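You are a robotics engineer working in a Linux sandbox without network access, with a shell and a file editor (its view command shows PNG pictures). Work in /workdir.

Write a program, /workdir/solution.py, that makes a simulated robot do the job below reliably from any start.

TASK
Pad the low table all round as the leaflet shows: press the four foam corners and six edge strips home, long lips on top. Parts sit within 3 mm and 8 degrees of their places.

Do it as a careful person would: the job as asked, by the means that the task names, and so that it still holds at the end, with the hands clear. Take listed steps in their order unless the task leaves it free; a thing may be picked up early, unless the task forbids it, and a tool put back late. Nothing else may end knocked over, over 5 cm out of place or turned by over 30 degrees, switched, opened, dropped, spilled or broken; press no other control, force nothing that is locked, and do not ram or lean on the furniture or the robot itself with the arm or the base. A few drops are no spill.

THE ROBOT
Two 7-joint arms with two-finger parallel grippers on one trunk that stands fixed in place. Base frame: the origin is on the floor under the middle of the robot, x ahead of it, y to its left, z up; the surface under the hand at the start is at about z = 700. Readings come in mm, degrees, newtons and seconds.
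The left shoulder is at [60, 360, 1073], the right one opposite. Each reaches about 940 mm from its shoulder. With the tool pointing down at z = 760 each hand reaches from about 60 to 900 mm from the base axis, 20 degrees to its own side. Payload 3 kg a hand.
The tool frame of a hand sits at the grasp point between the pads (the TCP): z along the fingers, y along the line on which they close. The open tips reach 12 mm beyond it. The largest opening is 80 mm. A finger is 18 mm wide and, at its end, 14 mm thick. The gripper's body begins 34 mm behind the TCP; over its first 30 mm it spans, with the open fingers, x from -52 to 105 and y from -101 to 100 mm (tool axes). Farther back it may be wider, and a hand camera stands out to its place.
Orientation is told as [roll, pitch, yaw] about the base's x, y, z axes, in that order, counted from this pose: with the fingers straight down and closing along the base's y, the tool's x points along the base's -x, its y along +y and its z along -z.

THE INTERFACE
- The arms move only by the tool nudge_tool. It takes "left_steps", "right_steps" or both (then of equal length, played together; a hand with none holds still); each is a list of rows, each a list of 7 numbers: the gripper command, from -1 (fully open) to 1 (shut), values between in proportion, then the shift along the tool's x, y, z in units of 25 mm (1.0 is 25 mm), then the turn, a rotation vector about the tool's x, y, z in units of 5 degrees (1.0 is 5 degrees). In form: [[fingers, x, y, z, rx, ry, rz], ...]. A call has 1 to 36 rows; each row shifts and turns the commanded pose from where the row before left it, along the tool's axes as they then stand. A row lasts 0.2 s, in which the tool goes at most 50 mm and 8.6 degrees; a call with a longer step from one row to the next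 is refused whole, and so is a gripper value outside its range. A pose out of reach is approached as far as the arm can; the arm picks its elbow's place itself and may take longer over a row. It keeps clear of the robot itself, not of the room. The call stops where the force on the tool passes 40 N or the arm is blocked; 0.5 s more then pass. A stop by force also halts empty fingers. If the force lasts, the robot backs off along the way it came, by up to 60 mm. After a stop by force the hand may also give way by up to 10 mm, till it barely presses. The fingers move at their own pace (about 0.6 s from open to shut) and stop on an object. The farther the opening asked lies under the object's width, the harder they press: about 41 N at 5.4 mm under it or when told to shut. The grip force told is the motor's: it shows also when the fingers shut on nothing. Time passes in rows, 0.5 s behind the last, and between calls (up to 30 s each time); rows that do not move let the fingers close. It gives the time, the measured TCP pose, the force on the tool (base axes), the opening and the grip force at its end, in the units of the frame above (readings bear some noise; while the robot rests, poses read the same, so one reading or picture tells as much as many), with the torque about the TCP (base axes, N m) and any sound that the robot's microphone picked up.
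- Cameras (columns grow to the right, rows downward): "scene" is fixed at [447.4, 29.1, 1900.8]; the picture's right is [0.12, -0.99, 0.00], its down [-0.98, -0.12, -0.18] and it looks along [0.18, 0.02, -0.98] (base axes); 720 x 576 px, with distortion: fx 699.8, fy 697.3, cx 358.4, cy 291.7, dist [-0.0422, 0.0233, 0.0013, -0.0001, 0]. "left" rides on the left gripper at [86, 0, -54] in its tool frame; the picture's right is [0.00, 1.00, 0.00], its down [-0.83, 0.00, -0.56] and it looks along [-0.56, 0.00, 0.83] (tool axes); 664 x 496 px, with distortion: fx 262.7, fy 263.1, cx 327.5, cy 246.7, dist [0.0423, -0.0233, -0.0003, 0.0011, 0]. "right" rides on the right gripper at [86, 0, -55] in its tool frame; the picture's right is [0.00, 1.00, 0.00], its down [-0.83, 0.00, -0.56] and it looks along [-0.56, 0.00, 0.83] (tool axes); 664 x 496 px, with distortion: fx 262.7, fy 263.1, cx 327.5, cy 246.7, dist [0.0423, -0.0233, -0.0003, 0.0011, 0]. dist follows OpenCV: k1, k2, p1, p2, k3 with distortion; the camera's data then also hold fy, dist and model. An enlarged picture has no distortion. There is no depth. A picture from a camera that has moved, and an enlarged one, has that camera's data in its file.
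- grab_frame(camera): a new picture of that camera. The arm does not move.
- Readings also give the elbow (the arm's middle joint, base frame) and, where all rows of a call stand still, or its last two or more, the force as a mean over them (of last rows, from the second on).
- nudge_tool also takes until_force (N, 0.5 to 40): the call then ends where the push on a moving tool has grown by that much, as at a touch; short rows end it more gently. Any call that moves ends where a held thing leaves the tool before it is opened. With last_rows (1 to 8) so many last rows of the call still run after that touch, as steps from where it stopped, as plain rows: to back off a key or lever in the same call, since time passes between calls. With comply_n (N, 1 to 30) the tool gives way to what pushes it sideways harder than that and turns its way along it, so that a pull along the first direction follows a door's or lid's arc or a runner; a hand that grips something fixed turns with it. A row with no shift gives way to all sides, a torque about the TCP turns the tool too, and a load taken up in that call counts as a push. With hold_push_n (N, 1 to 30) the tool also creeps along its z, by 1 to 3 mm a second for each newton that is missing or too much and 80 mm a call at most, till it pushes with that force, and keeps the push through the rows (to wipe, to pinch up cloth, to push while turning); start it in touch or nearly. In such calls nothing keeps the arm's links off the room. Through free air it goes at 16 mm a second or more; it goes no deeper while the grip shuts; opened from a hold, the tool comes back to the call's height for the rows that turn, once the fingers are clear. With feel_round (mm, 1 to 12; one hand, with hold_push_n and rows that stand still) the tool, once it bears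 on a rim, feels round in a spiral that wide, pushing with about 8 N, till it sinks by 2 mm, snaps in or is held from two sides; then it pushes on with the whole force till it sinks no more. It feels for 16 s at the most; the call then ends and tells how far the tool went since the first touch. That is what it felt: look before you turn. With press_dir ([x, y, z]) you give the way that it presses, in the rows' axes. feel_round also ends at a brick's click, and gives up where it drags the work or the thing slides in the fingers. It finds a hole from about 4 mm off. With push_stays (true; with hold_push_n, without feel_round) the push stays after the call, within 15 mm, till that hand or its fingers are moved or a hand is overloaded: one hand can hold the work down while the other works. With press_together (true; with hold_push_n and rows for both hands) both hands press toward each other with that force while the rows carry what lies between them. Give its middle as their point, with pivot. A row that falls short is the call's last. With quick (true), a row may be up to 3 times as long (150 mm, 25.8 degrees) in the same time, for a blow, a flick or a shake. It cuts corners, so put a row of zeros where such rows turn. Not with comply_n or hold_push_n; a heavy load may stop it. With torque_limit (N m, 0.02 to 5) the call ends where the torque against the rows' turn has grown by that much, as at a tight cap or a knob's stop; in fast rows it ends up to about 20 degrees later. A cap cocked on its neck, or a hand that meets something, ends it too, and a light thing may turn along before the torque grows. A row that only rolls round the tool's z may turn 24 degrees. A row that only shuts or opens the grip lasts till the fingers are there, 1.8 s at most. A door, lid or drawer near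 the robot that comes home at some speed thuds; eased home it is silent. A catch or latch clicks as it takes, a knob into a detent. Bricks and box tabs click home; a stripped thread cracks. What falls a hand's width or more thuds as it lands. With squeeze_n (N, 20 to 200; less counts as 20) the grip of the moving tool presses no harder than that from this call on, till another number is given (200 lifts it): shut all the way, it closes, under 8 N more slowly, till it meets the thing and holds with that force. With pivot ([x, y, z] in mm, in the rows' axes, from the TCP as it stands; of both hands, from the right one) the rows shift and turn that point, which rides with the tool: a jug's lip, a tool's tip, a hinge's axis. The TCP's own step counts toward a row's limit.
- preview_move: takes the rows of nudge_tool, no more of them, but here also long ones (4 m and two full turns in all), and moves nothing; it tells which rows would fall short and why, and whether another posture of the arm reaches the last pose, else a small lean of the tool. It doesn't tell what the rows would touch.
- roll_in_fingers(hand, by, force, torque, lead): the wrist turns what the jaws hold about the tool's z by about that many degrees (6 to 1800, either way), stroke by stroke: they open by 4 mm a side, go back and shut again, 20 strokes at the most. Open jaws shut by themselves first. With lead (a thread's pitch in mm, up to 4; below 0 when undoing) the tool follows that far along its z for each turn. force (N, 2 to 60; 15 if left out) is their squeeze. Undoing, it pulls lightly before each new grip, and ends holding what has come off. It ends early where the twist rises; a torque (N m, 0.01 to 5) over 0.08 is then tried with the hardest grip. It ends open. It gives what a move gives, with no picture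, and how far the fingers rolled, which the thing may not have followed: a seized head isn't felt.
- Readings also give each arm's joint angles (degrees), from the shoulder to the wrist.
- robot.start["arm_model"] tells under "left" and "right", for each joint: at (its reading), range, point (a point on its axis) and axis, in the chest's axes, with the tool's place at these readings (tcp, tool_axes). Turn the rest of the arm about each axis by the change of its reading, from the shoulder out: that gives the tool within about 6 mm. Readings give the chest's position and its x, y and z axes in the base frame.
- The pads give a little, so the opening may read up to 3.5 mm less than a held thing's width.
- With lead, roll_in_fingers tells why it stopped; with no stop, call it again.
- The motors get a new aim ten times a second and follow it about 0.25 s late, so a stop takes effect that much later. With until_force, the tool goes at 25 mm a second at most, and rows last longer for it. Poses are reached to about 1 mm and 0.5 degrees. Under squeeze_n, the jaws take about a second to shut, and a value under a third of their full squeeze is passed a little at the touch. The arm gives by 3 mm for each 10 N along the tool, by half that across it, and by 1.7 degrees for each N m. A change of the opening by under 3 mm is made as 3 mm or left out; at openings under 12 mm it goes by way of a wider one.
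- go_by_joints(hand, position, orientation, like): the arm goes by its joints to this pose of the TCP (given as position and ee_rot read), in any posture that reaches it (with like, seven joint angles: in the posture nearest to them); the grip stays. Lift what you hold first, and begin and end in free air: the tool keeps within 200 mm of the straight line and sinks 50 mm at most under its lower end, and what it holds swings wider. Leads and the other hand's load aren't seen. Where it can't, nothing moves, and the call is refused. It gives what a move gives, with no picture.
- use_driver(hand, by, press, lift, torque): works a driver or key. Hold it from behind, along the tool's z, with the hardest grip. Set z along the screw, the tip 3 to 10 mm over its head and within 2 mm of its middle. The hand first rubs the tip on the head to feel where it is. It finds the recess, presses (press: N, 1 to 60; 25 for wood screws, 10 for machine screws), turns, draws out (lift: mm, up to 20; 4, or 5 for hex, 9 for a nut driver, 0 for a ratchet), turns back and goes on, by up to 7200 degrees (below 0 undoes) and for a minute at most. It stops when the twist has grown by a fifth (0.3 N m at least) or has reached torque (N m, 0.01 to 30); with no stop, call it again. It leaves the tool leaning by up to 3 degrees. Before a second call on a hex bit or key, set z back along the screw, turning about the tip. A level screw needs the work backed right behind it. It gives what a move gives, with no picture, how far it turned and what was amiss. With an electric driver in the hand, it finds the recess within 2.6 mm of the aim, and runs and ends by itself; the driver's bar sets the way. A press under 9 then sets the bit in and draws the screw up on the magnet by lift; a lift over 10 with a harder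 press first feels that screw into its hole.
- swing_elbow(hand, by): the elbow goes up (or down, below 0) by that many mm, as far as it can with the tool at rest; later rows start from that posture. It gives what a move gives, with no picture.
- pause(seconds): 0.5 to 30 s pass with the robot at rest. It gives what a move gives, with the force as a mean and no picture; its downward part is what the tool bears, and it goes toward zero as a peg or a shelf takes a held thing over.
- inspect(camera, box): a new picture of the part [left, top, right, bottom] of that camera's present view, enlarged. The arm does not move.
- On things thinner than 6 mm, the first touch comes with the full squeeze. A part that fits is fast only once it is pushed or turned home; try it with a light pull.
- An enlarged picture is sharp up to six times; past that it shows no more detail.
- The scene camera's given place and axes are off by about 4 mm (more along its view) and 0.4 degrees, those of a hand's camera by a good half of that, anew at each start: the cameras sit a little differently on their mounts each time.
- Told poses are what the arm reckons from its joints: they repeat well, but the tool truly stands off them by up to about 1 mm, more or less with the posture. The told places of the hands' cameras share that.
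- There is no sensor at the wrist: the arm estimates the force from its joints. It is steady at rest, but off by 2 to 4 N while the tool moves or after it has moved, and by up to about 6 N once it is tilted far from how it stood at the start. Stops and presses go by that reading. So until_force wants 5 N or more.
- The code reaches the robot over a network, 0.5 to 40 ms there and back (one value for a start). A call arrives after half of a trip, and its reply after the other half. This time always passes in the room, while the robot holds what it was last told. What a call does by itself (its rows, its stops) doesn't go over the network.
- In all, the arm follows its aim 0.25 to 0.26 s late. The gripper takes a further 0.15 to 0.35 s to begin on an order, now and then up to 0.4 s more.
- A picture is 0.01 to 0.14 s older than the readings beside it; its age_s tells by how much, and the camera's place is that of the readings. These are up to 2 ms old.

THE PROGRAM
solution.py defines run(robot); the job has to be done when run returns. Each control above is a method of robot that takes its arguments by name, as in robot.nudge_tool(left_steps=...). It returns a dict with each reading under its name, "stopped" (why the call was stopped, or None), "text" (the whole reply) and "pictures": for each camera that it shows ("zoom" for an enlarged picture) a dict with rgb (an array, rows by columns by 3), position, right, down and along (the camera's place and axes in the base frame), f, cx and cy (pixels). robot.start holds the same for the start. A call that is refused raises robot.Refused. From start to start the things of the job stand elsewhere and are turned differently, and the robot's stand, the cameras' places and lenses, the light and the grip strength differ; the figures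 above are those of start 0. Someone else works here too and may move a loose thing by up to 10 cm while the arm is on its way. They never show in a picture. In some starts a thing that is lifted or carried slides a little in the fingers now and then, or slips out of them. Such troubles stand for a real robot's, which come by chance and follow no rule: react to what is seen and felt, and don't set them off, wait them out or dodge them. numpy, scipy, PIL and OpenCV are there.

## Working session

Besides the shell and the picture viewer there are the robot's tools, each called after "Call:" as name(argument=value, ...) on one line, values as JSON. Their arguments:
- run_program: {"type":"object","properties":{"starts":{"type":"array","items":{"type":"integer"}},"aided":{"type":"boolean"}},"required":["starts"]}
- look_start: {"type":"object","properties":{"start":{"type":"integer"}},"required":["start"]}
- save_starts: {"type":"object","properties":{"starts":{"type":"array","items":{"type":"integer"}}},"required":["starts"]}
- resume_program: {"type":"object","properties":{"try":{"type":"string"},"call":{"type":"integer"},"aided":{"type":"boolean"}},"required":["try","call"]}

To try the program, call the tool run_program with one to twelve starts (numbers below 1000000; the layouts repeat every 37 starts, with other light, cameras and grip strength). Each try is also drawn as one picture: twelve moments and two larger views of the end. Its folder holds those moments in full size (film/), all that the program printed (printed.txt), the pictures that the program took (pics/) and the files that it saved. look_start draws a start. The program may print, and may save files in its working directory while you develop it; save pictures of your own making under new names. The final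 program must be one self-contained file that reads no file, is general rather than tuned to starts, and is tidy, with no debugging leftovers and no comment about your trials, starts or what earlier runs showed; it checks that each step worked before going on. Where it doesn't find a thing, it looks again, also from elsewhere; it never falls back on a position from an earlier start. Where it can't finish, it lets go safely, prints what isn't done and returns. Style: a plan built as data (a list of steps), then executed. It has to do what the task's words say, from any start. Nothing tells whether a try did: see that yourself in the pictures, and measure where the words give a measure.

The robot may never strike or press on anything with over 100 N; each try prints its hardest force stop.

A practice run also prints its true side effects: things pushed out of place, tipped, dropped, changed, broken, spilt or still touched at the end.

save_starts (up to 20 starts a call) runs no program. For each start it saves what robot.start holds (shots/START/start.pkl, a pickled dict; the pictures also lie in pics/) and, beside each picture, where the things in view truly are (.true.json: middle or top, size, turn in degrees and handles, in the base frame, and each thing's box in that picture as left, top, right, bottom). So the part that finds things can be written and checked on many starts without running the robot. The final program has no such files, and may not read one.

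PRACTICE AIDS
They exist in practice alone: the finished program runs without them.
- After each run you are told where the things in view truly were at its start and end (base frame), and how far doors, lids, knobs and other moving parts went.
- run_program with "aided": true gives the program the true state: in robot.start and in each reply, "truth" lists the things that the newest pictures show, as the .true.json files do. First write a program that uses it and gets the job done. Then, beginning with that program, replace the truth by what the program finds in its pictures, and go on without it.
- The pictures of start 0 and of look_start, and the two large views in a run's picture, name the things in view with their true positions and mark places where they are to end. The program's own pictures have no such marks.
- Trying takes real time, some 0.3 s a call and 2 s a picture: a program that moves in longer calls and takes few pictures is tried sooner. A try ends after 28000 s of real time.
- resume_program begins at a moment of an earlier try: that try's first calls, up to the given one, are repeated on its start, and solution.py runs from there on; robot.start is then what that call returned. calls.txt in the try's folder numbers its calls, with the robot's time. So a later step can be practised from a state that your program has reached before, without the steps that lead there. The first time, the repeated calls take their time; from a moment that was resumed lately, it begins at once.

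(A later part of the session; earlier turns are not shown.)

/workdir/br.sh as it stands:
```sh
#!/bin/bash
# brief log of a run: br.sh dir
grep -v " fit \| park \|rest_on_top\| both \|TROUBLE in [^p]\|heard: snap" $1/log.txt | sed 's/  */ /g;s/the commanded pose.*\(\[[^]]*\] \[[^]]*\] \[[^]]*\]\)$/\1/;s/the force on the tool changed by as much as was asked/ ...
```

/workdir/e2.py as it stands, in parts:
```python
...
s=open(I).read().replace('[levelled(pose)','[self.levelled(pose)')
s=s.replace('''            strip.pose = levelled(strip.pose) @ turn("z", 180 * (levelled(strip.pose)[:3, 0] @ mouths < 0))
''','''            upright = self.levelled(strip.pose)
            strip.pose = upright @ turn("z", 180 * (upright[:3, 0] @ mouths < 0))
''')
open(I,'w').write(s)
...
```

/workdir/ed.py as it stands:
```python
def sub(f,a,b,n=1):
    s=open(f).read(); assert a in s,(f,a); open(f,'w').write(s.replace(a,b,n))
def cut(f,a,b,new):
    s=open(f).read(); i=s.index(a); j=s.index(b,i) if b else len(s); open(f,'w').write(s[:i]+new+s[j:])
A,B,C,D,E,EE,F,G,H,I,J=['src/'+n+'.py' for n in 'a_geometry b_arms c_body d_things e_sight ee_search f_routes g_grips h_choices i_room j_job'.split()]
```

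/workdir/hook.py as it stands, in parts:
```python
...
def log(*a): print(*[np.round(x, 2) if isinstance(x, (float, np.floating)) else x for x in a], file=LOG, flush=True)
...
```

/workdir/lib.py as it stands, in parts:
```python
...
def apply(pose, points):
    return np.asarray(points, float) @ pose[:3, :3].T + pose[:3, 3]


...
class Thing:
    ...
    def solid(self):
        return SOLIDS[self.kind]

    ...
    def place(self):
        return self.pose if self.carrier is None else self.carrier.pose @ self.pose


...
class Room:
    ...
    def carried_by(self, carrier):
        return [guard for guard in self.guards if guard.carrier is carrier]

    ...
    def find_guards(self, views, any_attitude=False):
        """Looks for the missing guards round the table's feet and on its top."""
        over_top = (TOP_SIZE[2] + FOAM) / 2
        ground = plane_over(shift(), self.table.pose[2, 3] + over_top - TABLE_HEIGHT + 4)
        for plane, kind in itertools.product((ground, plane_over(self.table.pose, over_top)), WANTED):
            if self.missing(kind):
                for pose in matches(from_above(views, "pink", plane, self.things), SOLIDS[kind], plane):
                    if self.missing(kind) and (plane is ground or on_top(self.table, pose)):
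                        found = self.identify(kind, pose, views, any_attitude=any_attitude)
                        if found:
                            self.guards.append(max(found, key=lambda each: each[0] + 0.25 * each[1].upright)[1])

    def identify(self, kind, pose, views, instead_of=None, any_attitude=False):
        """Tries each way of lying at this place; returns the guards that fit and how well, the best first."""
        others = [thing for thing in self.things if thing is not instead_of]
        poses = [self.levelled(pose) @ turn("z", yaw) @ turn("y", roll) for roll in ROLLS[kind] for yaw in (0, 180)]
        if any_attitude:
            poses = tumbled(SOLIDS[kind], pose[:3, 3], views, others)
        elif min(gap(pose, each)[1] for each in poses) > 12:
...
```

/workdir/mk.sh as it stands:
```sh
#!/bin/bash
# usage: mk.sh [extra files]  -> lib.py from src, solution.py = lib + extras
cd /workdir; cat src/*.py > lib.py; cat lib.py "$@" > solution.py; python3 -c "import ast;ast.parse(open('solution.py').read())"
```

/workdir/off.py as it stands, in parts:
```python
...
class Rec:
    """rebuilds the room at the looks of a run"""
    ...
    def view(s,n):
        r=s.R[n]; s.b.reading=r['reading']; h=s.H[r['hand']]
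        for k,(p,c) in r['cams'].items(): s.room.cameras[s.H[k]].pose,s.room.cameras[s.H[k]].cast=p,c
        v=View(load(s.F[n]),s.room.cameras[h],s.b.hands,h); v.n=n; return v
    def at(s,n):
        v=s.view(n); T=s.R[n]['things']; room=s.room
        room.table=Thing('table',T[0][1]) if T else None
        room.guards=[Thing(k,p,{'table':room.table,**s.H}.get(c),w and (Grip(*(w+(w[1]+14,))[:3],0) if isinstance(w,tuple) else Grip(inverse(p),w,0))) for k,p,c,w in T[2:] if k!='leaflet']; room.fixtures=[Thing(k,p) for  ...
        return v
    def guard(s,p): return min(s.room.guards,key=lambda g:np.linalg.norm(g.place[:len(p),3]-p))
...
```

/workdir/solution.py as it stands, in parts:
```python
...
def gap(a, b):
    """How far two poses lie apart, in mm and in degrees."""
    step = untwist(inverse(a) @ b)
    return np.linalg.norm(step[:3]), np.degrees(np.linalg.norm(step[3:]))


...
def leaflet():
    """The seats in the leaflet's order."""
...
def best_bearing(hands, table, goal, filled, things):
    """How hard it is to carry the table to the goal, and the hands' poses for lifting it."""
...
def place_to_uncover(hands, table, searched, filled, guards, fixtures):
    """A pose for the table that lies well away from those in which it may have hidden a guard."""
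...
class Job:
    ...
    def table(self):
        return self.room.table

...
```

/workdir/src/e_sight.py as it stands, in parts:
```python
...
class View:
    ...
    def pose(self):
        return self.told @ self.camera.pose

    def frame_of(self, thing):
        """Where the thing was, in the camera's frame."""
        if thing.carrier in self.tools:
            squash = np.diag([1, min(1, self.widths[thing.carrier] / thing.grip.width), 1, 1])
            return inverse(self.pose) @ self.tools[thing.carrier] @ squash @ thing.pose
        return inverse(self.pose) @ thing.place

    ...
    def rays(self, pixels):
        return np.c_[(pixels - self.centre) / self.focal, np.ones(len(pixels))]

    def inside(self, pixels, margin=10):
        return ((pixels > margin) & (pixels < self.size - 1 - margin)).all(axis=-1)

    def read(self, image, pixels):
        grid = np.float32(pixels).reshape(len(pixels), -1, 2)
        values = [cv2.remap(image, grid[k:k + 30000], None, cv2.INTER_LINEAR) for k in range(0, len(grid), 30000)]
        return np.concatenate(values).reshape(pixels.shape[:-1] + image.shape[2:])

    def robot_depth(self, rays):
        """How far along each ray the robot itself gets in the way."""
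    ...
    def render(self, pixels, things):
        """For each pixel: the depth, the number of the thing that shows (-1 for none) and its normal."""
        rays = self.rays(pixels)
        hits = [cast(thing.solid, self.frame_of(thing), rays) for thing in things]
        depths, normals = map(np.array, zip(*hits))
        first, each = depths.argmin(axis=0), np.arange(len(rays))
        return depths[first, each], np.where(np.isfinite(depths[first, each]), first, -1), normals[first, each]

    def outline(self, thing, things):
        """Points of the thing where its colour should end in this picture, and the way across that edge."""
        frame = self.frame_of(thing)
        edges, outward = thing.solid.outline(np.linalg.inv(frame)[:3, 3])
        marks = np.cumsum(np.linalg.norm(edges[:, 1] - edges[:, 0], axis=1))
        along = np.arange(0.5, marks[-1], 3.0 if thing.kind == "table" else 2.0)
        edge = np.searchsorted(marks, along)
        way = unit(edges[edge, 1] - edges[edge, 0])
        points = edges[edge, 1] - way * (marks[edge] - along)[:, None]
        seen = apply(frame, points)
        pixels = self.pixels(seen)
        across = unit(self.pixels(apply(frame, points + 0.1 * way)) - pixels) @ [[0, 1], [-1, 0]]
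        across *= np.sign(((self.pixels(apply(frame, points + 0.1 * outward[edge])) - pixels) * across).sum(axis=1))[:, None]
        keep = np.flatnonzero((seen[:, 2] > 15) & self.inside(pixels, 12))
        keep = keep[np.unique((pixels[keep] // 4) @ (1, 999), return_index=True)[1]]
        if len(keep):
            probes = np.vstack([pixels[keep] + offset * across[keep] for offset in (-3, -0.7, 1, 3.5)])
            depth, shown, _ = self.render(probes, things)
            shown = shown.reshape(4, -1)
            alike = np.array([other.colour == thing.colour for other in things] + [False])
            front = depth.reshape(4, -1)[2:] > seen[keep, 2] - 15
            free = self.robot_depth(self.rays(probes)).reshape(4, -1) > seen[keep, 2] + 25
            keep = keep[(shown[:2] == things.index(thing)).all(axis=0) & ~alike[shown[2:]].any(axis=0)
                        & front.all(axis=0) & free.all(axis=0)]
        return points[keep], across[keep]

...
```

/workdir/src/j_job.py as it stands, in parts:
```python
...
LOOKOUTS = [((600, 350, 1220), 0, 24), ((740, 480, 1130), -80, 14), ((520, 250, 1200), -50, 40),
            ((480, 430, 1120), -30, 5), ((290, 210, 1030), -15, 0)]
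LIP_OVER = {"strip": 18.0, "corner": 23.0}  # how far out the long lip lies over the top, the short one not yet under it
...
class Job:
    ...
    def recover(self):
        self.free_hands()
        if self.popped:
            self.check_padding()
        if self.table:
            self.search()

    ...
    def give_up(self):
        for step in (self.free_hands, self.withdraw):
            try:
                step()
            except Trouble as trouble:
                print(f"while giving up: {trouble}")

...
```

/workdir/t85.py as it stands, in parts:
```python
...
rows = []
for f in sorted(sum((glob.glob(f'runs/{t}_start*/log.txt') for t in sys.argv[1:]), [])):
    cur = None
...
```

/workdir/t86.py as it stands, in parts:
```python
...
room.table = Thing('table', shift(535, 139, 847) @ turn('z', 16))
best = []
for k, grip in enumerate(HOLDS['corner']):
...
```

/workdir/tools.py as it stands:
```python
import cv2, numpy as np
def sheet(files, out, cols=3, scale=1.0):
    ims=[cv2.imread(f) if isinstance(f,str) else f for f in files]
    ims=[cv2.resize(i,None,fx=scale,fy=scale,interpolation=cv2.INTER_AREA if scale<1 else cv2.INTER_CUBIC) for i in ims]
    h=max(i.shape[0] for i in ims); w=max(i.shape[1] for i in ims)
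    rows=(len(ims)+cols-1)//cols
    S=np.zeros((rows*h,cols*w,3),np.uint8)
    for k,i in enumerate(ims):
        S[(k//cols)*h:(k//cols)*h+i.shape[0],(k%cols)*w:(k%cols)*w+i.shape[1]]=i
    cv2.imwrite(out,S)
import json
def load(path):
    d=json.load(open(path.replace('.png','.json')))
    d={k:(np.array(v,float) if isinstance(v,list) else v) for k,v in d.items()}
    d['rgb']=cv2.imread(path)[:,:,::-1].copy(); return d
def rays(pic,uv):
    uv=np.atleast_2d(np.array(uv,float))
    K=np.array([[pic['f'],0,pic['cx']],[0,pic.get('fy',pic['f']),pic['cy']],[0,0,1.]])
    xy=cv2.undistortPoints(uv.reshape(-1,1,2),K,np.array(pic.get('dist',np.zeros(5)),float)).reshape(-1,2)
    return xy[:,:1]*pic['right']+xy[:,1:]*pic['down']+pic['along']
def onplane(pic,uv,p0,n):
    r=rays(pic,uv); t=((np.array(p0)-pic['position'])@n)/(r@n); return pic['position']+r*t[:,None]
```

```bash
cd /workdir; python3 - <<'EOF'
from ed import *
sub(J, "((290, 210, 1030), -15, 0)", "((310, 215, 1040), -15, 0)")
EOF
./mk.sh hook.py
sed -i 's/^best = \[\]/best = []/; s/        if v.owner is not R: \(.*\)$/        if v.owner is not R: \1; v.see_past((tool @ g.pose)[:3, 3])/' t86.py; python3 t86.py
cat > x21.py <<'EOF'
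def test(job):
    plan = [*((f"press on {seat.name}", job.pad, (seat,)) for seat in job.open_seats), ("back", job.put_table_back, ()),
            ("look", job.look_over, ()), ("away", job.withdraw, ())]
    for what, step, arguments in plan:
        for attempt in range(5):
            try:
                if attempt: job.recover()
                step(*arguments); break
            except Trouble as trouble: print(f"{what}: {trouble}")
        else:
            job.give_up(); print("not done"); return
EOF
W=170 ./br.sh runs/058_start430 | sed -n '/#8[0-9][0-9] /,$p' | head -50; python3 - <<'EOF'
import pickle
for r in ('430','439'):
    R=pickle.load(open(f'/workdir/runs/058_start{r}/rec.pkl','rb')); print([x['n'] for x in R if (900<x['n']<990 if r=='430' else 1230<x['n']<1325)])
EOF
```

```text
((np.float64(0.9146341463414634), 75), (np.float64(0.8072289156626506), 67), 119)
((np.float64(0.8780487804878049), 72), (np.float64(0.8214285714285714), 69), 109)
((np.float64(0.8333333333333334), 80), (np.float64(0.7471264367816092), 65), 99)
((np.float64(0.6929824561403509), 79), (np.float64(0.84), 84), 117)
((np.float64(0.7079646017699115), 80), (np.float64(0.6842105263157895), 78), 115)
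((np.float64(0.7009345794392523), 75), (np.float64(0.8829787234042553), 83), 107)
 #807 off_seat [-18.7 -0.4 2.4] err [2.2 0.7 1.8] dyaw -0.2 tilt 7.2/6
 #808 stopped in row 2 (right hand): the held thing left the tool; [1.3, -1.2, -0.3] [-1.4, 0.2, 0.6] [365.1 100. 853.1]
 TROUBLE in push_on the strip is not in the fingers
 TROUBLE in pad the strip has come off the edge
#827 t=1064 recover
#829 t=1066 search
#845 t=1100 pad one strip second long side
 #847 by joints [-14.2 -5.2 -1.5 123.4 0. 61.8 -80.8] 1110.0
 #847 choose left [730.2 363.2 738. ] grip 13 
 #850 examine True err [-3.3 -1.4 1.7] dyaw -0.2 tilt 0.6/90 1.0 0.83 0.84 0.84 0.78 0.79 0.78 0.63 0.87 0.78
 #861 close_on short [ 0.1 0.1 -0.3] [ 0.1 -1. 1. ]
 #867 take_places block 5 err [-0.9 -0.7 -0.2] dyaw -0.3 tilt 6.3/6
 #888 line_up aside 0.0
 #894 stopped in row 7 (left hand): touch; [] [-0.8, -1.1, 4.5] [0.2, 0.3, 1.0]
 #919 push_home True past 3.26 F -2.24 [-2.4 -1.9 1.4] hold [5.9 1.9 1.9] curve -10:2 -10:4 -9:6 -7:6 -6:7 -5:4 -4:6 -3:8 -2:10/-0.1 -1:11/-0.1 0:13/-0.1 1:16/-0.1 2:17/-
 #919 push_on aside 0.0
#931 t=1202 pad the other strip second long side
 TROUBLE in pad no strip can be brought there
#931 t=1202 recover
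#931 t=1202 search
#939 t=1218 pad the other strip second long side
 #939 choose right [391.8 118.6 863.9] grip 208 RELAY
 TROUBLE in pad the strip is not where it was
#944 t=1234 recover
#944 t=1234 search
#953 t=1259 pad the other strip second long side
 #953 choose right [392.2 118.5 864.7] grip 208 RELAY
 TROUBLE in pad the strip is not where it was
#958 t=1274 recover
#958 t=1274 search
 #960 by joints [-16.9 -5.3 1.2 123.4 0.1 61.7 -80.8] 1286.6
#976 t=1321 pad the other strip second long side
 TROUBLE in pad no strip can be brought there
#976 t=1321 recover
#976 t=1321 search
#992 t=1361 pad the other strip second long side
 TROUBLE in pad no strip can be brought there
#992 t=1361 recover
#992 t=1361 search
#1008 t=1400 pad the other strip second long side
 TROUBLE in pad no strip can be brought there
#1008 t=1400 recover
#1008 t=1400 search
#1016 t=1420 pad the other strip second long side
 #1016 choose right [391.7 117.2 863.8] grip 208 RELAY
 TROUBLE in pad the strip is not where it was
#1021 t=1435 recover
#1021 t=1435 search
 #1023 by joints [-22.9 -5. 7.1 123. 0.8 62.4 -81.2] 1446.7
#1039 t=1479 pad the other strip second long side
[930, 931, 934, 935, 938, 939, 942, 944, 948, 949, 952, 953, 956, 958, 963, 964, 967, 968, 971, 972, 975, 976, 979, 980, 983, 984, 987, 988]
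[1234, 1235, 1240, 1242, 1245, 1247, 1250, 1263, 1265, 1267, 1288, 1298, 1299, 1302, 1304, 1308, 1310, 1313, 1322, 1324]
```

```bash
cd /workdir; cat t84.py; python3 t84.py runs/058_start430 934 935 938 939 942 944
```

```text
from off import *
import sys
R = Rec(sys.argv[1]); ims = []
for n in map(int, sys.argv[2:]):
    v = R.at(n); ims.append(overlay(v, R.room.things, scale=1))
sheet(ims, 'o1.png', cols=3, scale=0.8)
```

View /workdir/o1.png

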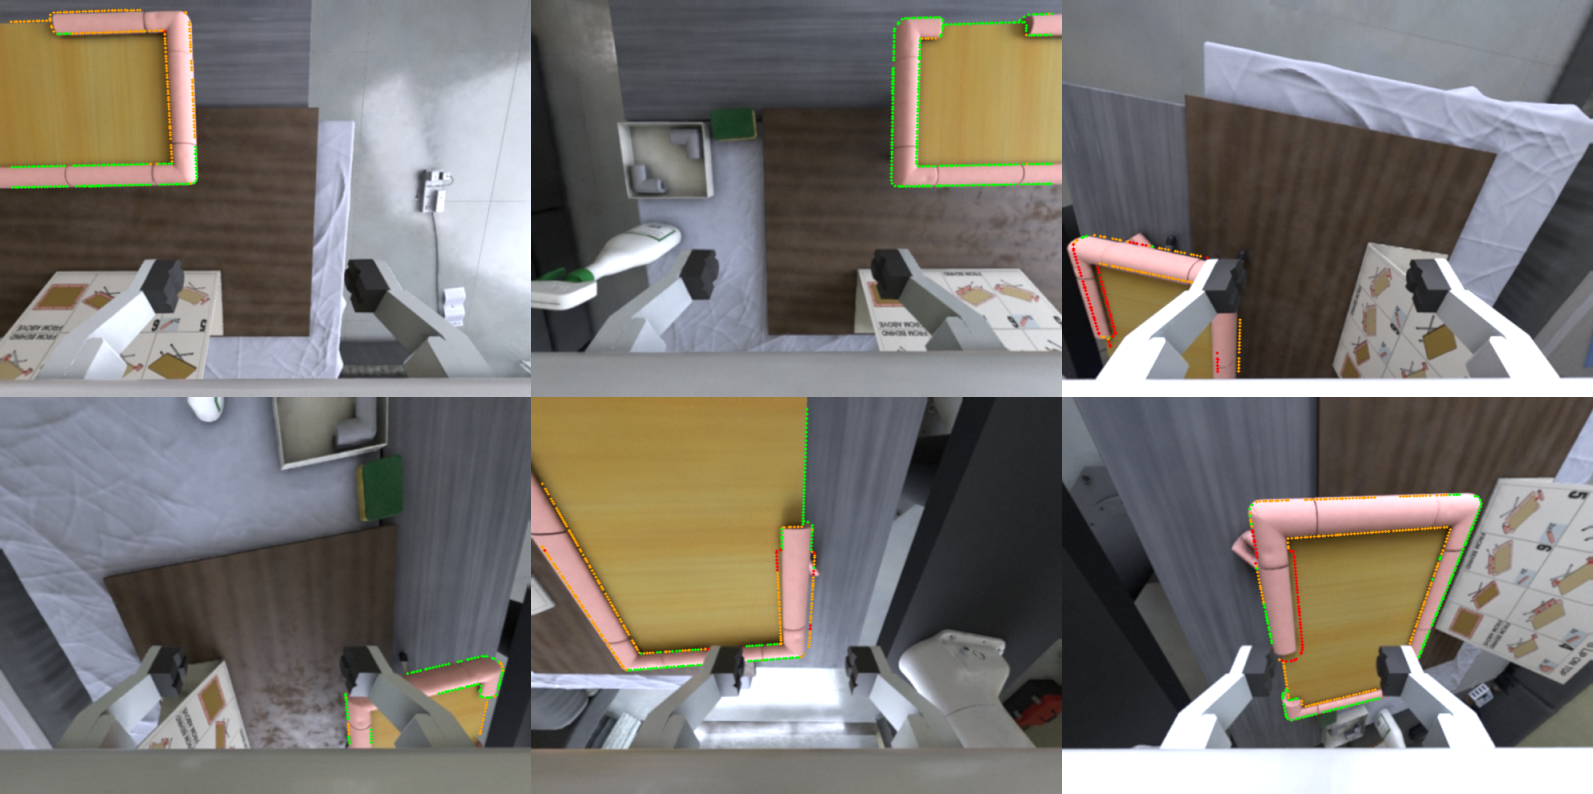

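```bash
cd /workdir; cat > p2.py <<'EOF'
from ed import *
sub(E, '''    def outline(self, thing, things):''', '''    def unexplained_foam(self, guard, others):
        """At points where the guard would show, how much foam there is that the other things do not account for."""
        corners = self.pixels(apply(self.frame_of(guard), guard.solid.points))
        pixels = corners.min(axis=0) + np.ptp(corners, axis=0) * np.mgrid[0:1:24j, 0:1:24j].reshape(2, -1).T
        depth, shown, _ = self.render(pixels, [guard, *others])
        visible = (shown == 0) & self.inside(pixels) & (self.robot_depth(self.rays(pixels)) > depth)
        known = np.array([thing.colour == guard.colour for thing in others] + [False])[self.render(pixels, others)[1]]
        return (self.read(self.colours[guard.colour], pixels) * ~known)[visible]

    def outline(self, thing, things):''')
EOF
python3 p2.py; ./mk.sh hook.py
cat > t89.py <<'EOF'
from off import *
import sys, re
np.set_printoptions(precision=2, suppress=True, linewidth=220)
# for every search in these runs: the guards that were newly found, and how much foam they account for
for run in sys.argv[1:]:
    R = Rec(run); ks = sorted(R.R); log = open(run + '/log.txt').read().splitlines()
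    marks = [(int(re.match(r'#(\d+)', l).group(1)), l) for l in log if re.match(r'#\d+ t=', l)]
    for (a, l), (b, _) in zip(marks, marks[1:]):
        if 'search' not in l: continue
        b = next((n for n, m in marks if n > a and 'park' not in m), None)
        if b is None: continue
        ns = [k for k in ks if a < k <= b]; nxt = [k for k in ks if k > b]
        if not ns or not nxt: continue
        R.at(ns[0]); old = [g.place[:3, 3] for g in R.room.guards]
        views = [R.view(n) for n in ns]; R.at(nxt[0])
        for g in R.room.carried_by(None):
            if min(np.linalg.norm(g.place[:3, 3] - p) for p in old) > 12:
                o = [t for t in R.room.things if t is not g]; f = [v.unexplained_foam(g, o) for v in views]
                later = next((x for x in log[log.index(l):] if 'examine' in x), '')
                print(run[-8:], a, b, g.kind, g.pose[:3, 3], 'foam %.2f' % np.concatenate(f).mean(), [len(x) for x in f], '|', later[:60])
EOF
timeout 550 python3 t89.py runs/058_start430 runs/058_start439 runs/058_start427 2>&1 | cut -c1-200 | head -60
```

```text
start430 931 939 strip [391.79 118.64 863.88] foam 0.09 [329, 11, 280, 0] |   TROUBLE in examine the strip is not where it was
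start430 944 953 strip [392.16 118.5  864.72] foam 0.09 [285, 0, 280, 0] |   TROUBLE in examine the strip is not where it was
start430 1008 1016 strip [391.69 117.23 863.84] foam 0.09 [328, 11, 283, 0] |   TROUBLE in examine the strip is not where it was
start430 1039 1047 strip [391.94 118.29 864.38] foam 0.09 [312, 0, 269, 0] |   TROUBLE in examine the strip is not where it was
start430 1070 1078 strip [391.27 117.65 863.42] foam 0.09 [330, 0, 266, 0] |   TROUBLE in examine the strip is not where it was
start439 81 85 corner [814.15  32.27 733.43] foam 0.88 [194, 324] |   #88 examine True err [ 0.1 -0.9  0.5] dyaw 0.2 tilt 0.2/90
start439 183 187 corner [617.85 454.97 731.79] foam 0.92 [365, 0] |   #190 examine True err [-0.3  2.  -0. ] dyaw -0.4 tilt 0.6/
start439 528 532 corner [616.02 454.45 734.  ] foam 0.90 [368, 0] |   #535 examine True err [-1.2  2.5  0.7] dyaw -0.9 tilt 2.6/
start439 827 835 strip [696.52 360.34 728.81] foam 0.98 [0, 0, 184, 0] |   #838 examine True err [-0.9  0.9  2. ] dyaw -0.0 tilt 0.6/
start439 1200 1204 strip [544.92 356.97 719.59] foam 0.81 [168, 0] |   #1209 examine False err [-3.9  7.2 10.2] dyaw -0.4 tilt 17
start439 1295 1299 strip [ 503.1  -147.43  719.22] foam 0.75 [120, 171] |   #1304 examine False err [ 3.7 -0.2 -0.3] dyaw -0.7 tilt 86
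start439 1355 1359 strip [448.09  -8.   870.74] foam 0.52 [165, 133] |   #1364 examine False err [-1.1  3.   0.2] dyaw 0.1 tilt 88.
start439 1418 1422 strip [ 640.03 -109.95  729.73] foam 0.72 [127, 188] |   #1427 examine False err [4.8 1.3 2.1] dyaw 0.1 tilt 87.4/1
start427 465 469 strip [ 977.9  -277.86  730.59] foam 0.95 [299, 484] |   #472 examine True err [ 0.1 -0.9  1.8] dyaw -0.0 tilt 0.5/
```

```bash
cd /workdir; cat > p3.py <<'EOF'
from ed import *
sub(I, '''                        found = self.identify(kind, pose, views, any_attitude=any_attitude)
                        if found:
                            self.guards.append(max(found, key=lambda each: each[0] + 0.25 * each[1].upright)[1])
''', '''                        found = self.identify(kind, pose, views, any_attitude=any_attitude)
                        found = [each for each in found if self.is_new(each[1], views)]
                        if found:
                            self.guards.append(max(found, key=lambda each: each[0] + 0.25 * each[1].upright)[1])

    def is_new(self, guard, views):
        """Whether the pictures show foam at this guard beyond that of the known ones."""
        foam = np.concatenate([view.unexplained_foam(guard, self.things) for view in views])
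        return foam.sum() > 0.25 * len(foam)
''')
EOF
python3 p3.py; python3 res.py 058_start430 931 x21.py
```

```text
(no output)
```

Call:
resume_program(try="058_start430", call=931, aided=true)

```text
start 430: the program ran to its end; ended at 1625 s after 211 calls; force stops 0; side effects: none; picture: runs/060_start430/film.png
truly, at the start (base frame, mm): low table middle [660.0, 30.0, 788.0], turned -90.0 degrees; foam corner piece middle [568.0, 305.0, 732.0], turned 41.0 degrees; foam corner piece middle [567.0, -256.0, 732.0], turned 44.0 degrees; foam corner piece middle [567.0, -354.0, 732.0], turned 47.0 degrees; foam corner piece middle [566.0, 399.0, 732.0], turned 50.0 degrees; foam edge strip middle [661.0, 365.0, 732.0], turned -88.0 degrees; foam edge strip middle [661.0, -305.0, 732.0], turned -93.0 degrees; foam edge strip middle [733.0, 365.0, 732.0], turned -91.0 degrees; foam edge strip middle [733.0, -305.0, 732.0], turned -88.0 degrees; foam edge strip middle [805.0, 365.0, 732.0], turned -93.0 degrees; foam edge strip middle [805.0, -305.0, 732.0], turned -91.0 degrees; sponge middle [522.0, -485.0, 716.0]; spare corner guard middle [559.0, -589.0, 719.0], turned -134.0 degrees
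truly, at the end (base frame, mm): low table middle [661.0, 32.0, 788.0], turned -91.0 degrees; foam corner piece middle [773.0, 211.0, 855.0], turned 134.0 degrees; foam corner piece middle [768.0, -149.0, 855.0], turned 44.0 degrees; foam corner piece middle [549.0, -147.0, 855.0], turned -46.0 degrees; foam corner piece middle [553.0, 214.0, 855.0], turned -136.0 degrees; foam edge strip middle [663.0, 222.0, 855.0], turned 179.0 degrees; foam edge strip middle [659.0, -158.0, 855.0], turned -1.0 degrees; foam edge strip middle [542.0, 104.0, 855.0], turned -91.0 degrees; foam edge strip middle [541.0, -37.0, 855.0], turned -91.0 degrees; foam edge strip middle [781.0, 101.0, 855.0], turned 89.0 degrees; foam edge strip middle [779.0, -40.0, 855.0], turned 89.0 degrees; spray bottle trigger middle [784.0, -731.0, 925.0], turned to -0.0 degrees (shut 0.0, open 20.0); sponge middle [522.0, -485.0, 716.0]; spare corner guard middle [559.0, -589.0, 719.0], turned -134.0 degrees; guard tray middle [605.0, -645.0, 717.0], turned -90.0 degrees; spray bottle middle [790.0, -695.0, 835.0], turned 80.0 degrees
truly, parts that move: spray bottle trigger turns from 0 (shut) to 20 (open) degrees: -0 at the start, -0 to -0 on the way, -0 at the end
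```

```bash
cd /workdir; W=170 ./br.sh runs/060_start430 | head -50; cat runs/060_start430/printed.txt
```

```text
#931 t=1202 pad the other strip second long side
#931 t=1202 search
 #951 choose NONE
#951 t=1258 move_table 
#951 t=1258 carry_table 
 #961 lower [ 2.1 -0.4 2. ] [-0.9 0.5 1.3] [639.2 52.8 822.9] [ 475.9 -336.1 818.8]
 #969 choose right [399.6 103.8 717.7] grip 418 RELAY
 #971 by joints [-14.1 -5.1 -1.4 123.3 -0.1 61.9 -80.5] 1340.6
 #976 examine True err [-3. 1.5 -2. ] dyaw -0.1 tilt 117.8/152 0.75 0.81 0.84 0.85 0.83 0.76 0.97 0.84 0.84 0.83
 #988 close_on short [ 0.2 0. -0.1] [0. 0. 1.5]
#990 t=1374 set_down 
#990 t=1374 hand_over 
 #994 by joints [-14.4 -5.2 -1.1 123.3 0.1 61.9 -80.8] 1390.4
 #1013 close_on short [ 0. -0.1 0.5] [ 0.7 -0.5 0.5]
 #1029 stopped in row 12 (left hand): touch; [] [1.1, -1.2, 0.4] [-0.2, 0.1, -0.2]
 #1038 choose left [ 561.1 -140.6 878.9] grip 11 
 #1043 examine True err [-0.7 1.1 1.8] dyaw -0.5 tilt 0.1/90 0.99 0.81 0.87 0.91 0.76 0.79 0.57 0.77 0.81 0.78
 #1055 close_on short [-0.2 0. 0.5] [ 1.8 -2.1 0.4]
 #1059 by joints [ -7.6 -5.2 -7.9 123.3 -0.6 61.8 -80.1] 1498.2
 #1063 take_places block 4 err [-0.6 -1.2 0.9] dyaw -0.9 tilt 0.7/0
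 #1085 line_up aside 0.0
 #1102 push_home True past 1.02 F 0.39 [-1.7 -4.8 3. ] hold [ 0. -0.6 0.6] curve -9:5 -6:3 -5:5 -4:3 -4:4 -2:6 -1:6 0:8 1:9 1:2
 #1102 push_on aside 0.0
#1114 t=1559 put_table_back
#1114 t=1559 carry_table 
 #1124 lower [ 2.1 -0.3 1.3] [-1.1 0.6 1.8] [667.5 241.7 828.1] [ 657.8 -179.8 830.1]
#1132 t=1601 look_over
#1132 t=1601 pad the other strip second long side
#1132 t=1601 put_table_back
 #1140 check_padding open [] hooked 0
#1140 t=1619 withdraw
```

```bash
cd /workdir; ./mk.sh; cat > t90.py <<'EOF'
from off import *
import time
np.set_printoptions(precision=1, suppress=True, linewidth=220)
for run, n in (('runs/058_start430', 931), ('runs/058_start439', 1298), ('runs/058_start439', 532)):
    R = Rec(run); R.at(n); room = R.room; seats = leaflet()
    filled = {min(seats, key=lambda s: gap(s.pose, g.pose)[0]): g for g in room.carried_by(room.table)}
    loose = [g for g in room.carried_by(None) if n < 600]
    searched = []; pose = room.table.pose
    for k in range(3):
        searched.append(pose); t0 = time.time()
        goal = place_to_uncover(R.b.hands, pose, searched, filled, loose, room.fixtures)
        print(run, n, len(filled), pose[:3, 3], '->', goal[:3, 3], round(best_bearing(R.b.hands, pose, goal, filled, room.fixtures)[0], 2), round(time.time() - t0, 1)); pose = goal
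EOF
python3 t90.py; awk 'length>130' solution.py | wc -l; python3 -m pyflakes solution.py 2>&1 | head; grep -n "truth\|pickle\|open(" solution.py | head; wc -l solution.py; head -30 solution.py
```

```text
runs/058_start430 931 9 [504.6  29.6 847.1] -> [ 624.6 -210.4  847.1] 0.05 0.3
runs/058_start430 931 9 [ 624.6 -210.4  847.1] -> [684.6  99.6 847.1] 0.0 0.2
runs/058_start430 931 9 [684.6  99.6 847.1] -> [624.6 269.6 847.1] 0.0 0.2
runs/058_start439 1298 9 [548.7 140.5 849.1] -> [668.7 -99.5 849.1] 0.1 0.2
runs/058_start439 1298 9 [668.7 -99.5 849.1] -> [608.7   0.5 849.1] 0.0 0.1
runs/058_start439 1298 9 [608.7   0.5 849.1] -> [548.7 310.5 849.1] 0.1 0.2
runs/058_start439 532 4 [536.5 141.9 848.5] -> [596.5 -98.1 848.5] 0.06 0.2
runs/058_start439 532 4 [596.5 -98.1 848.5] -> [656.5 211.9 848.5] 0.0 0.2
runs/058_start439 532 4 [656.5 211.9 848.5] -> [596.5 256.9 848.5] 0.0 0.1
0
python3.13: No module named pyflakes
2319 solution.py
"""Pads a low table with four foam corners and six foam edge strips.

Lengths are in mm, angles in degrees, forces in N; poses are 4 x 4 matrices.
A guard's frame has its origin in the middle of its bounding box, x towards
the mouth of its slot and z towards its long lip.  The table's frame lies in
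the middle of its top, x along the long sides and z up.
"""
import itertools
from dataclasses import dataclass, field

import cv2
import numpy as np
from scipy.optimize import least_squares, linear_sum_assignment
from scipy.spatial import ConvexHull
from scipy.spatial.distance import cdist
from scipy.spatial.transform import Rotation

UP = np.array([0.0, 0.0, 1.0])


# ---------------------------------------------------------------- poses

def shift(x=0.0, y=0.0, z=0.0):
    pose = np.eye(4)
    pose[:3, 3] = x, y, z
    return pose


def turn(axis, degrees):
    if isinstance(axis, str):
```

```bash
cd /workdir; cp -r src src_061; cp solution.py final_061.py
```

```text
(no output)
```

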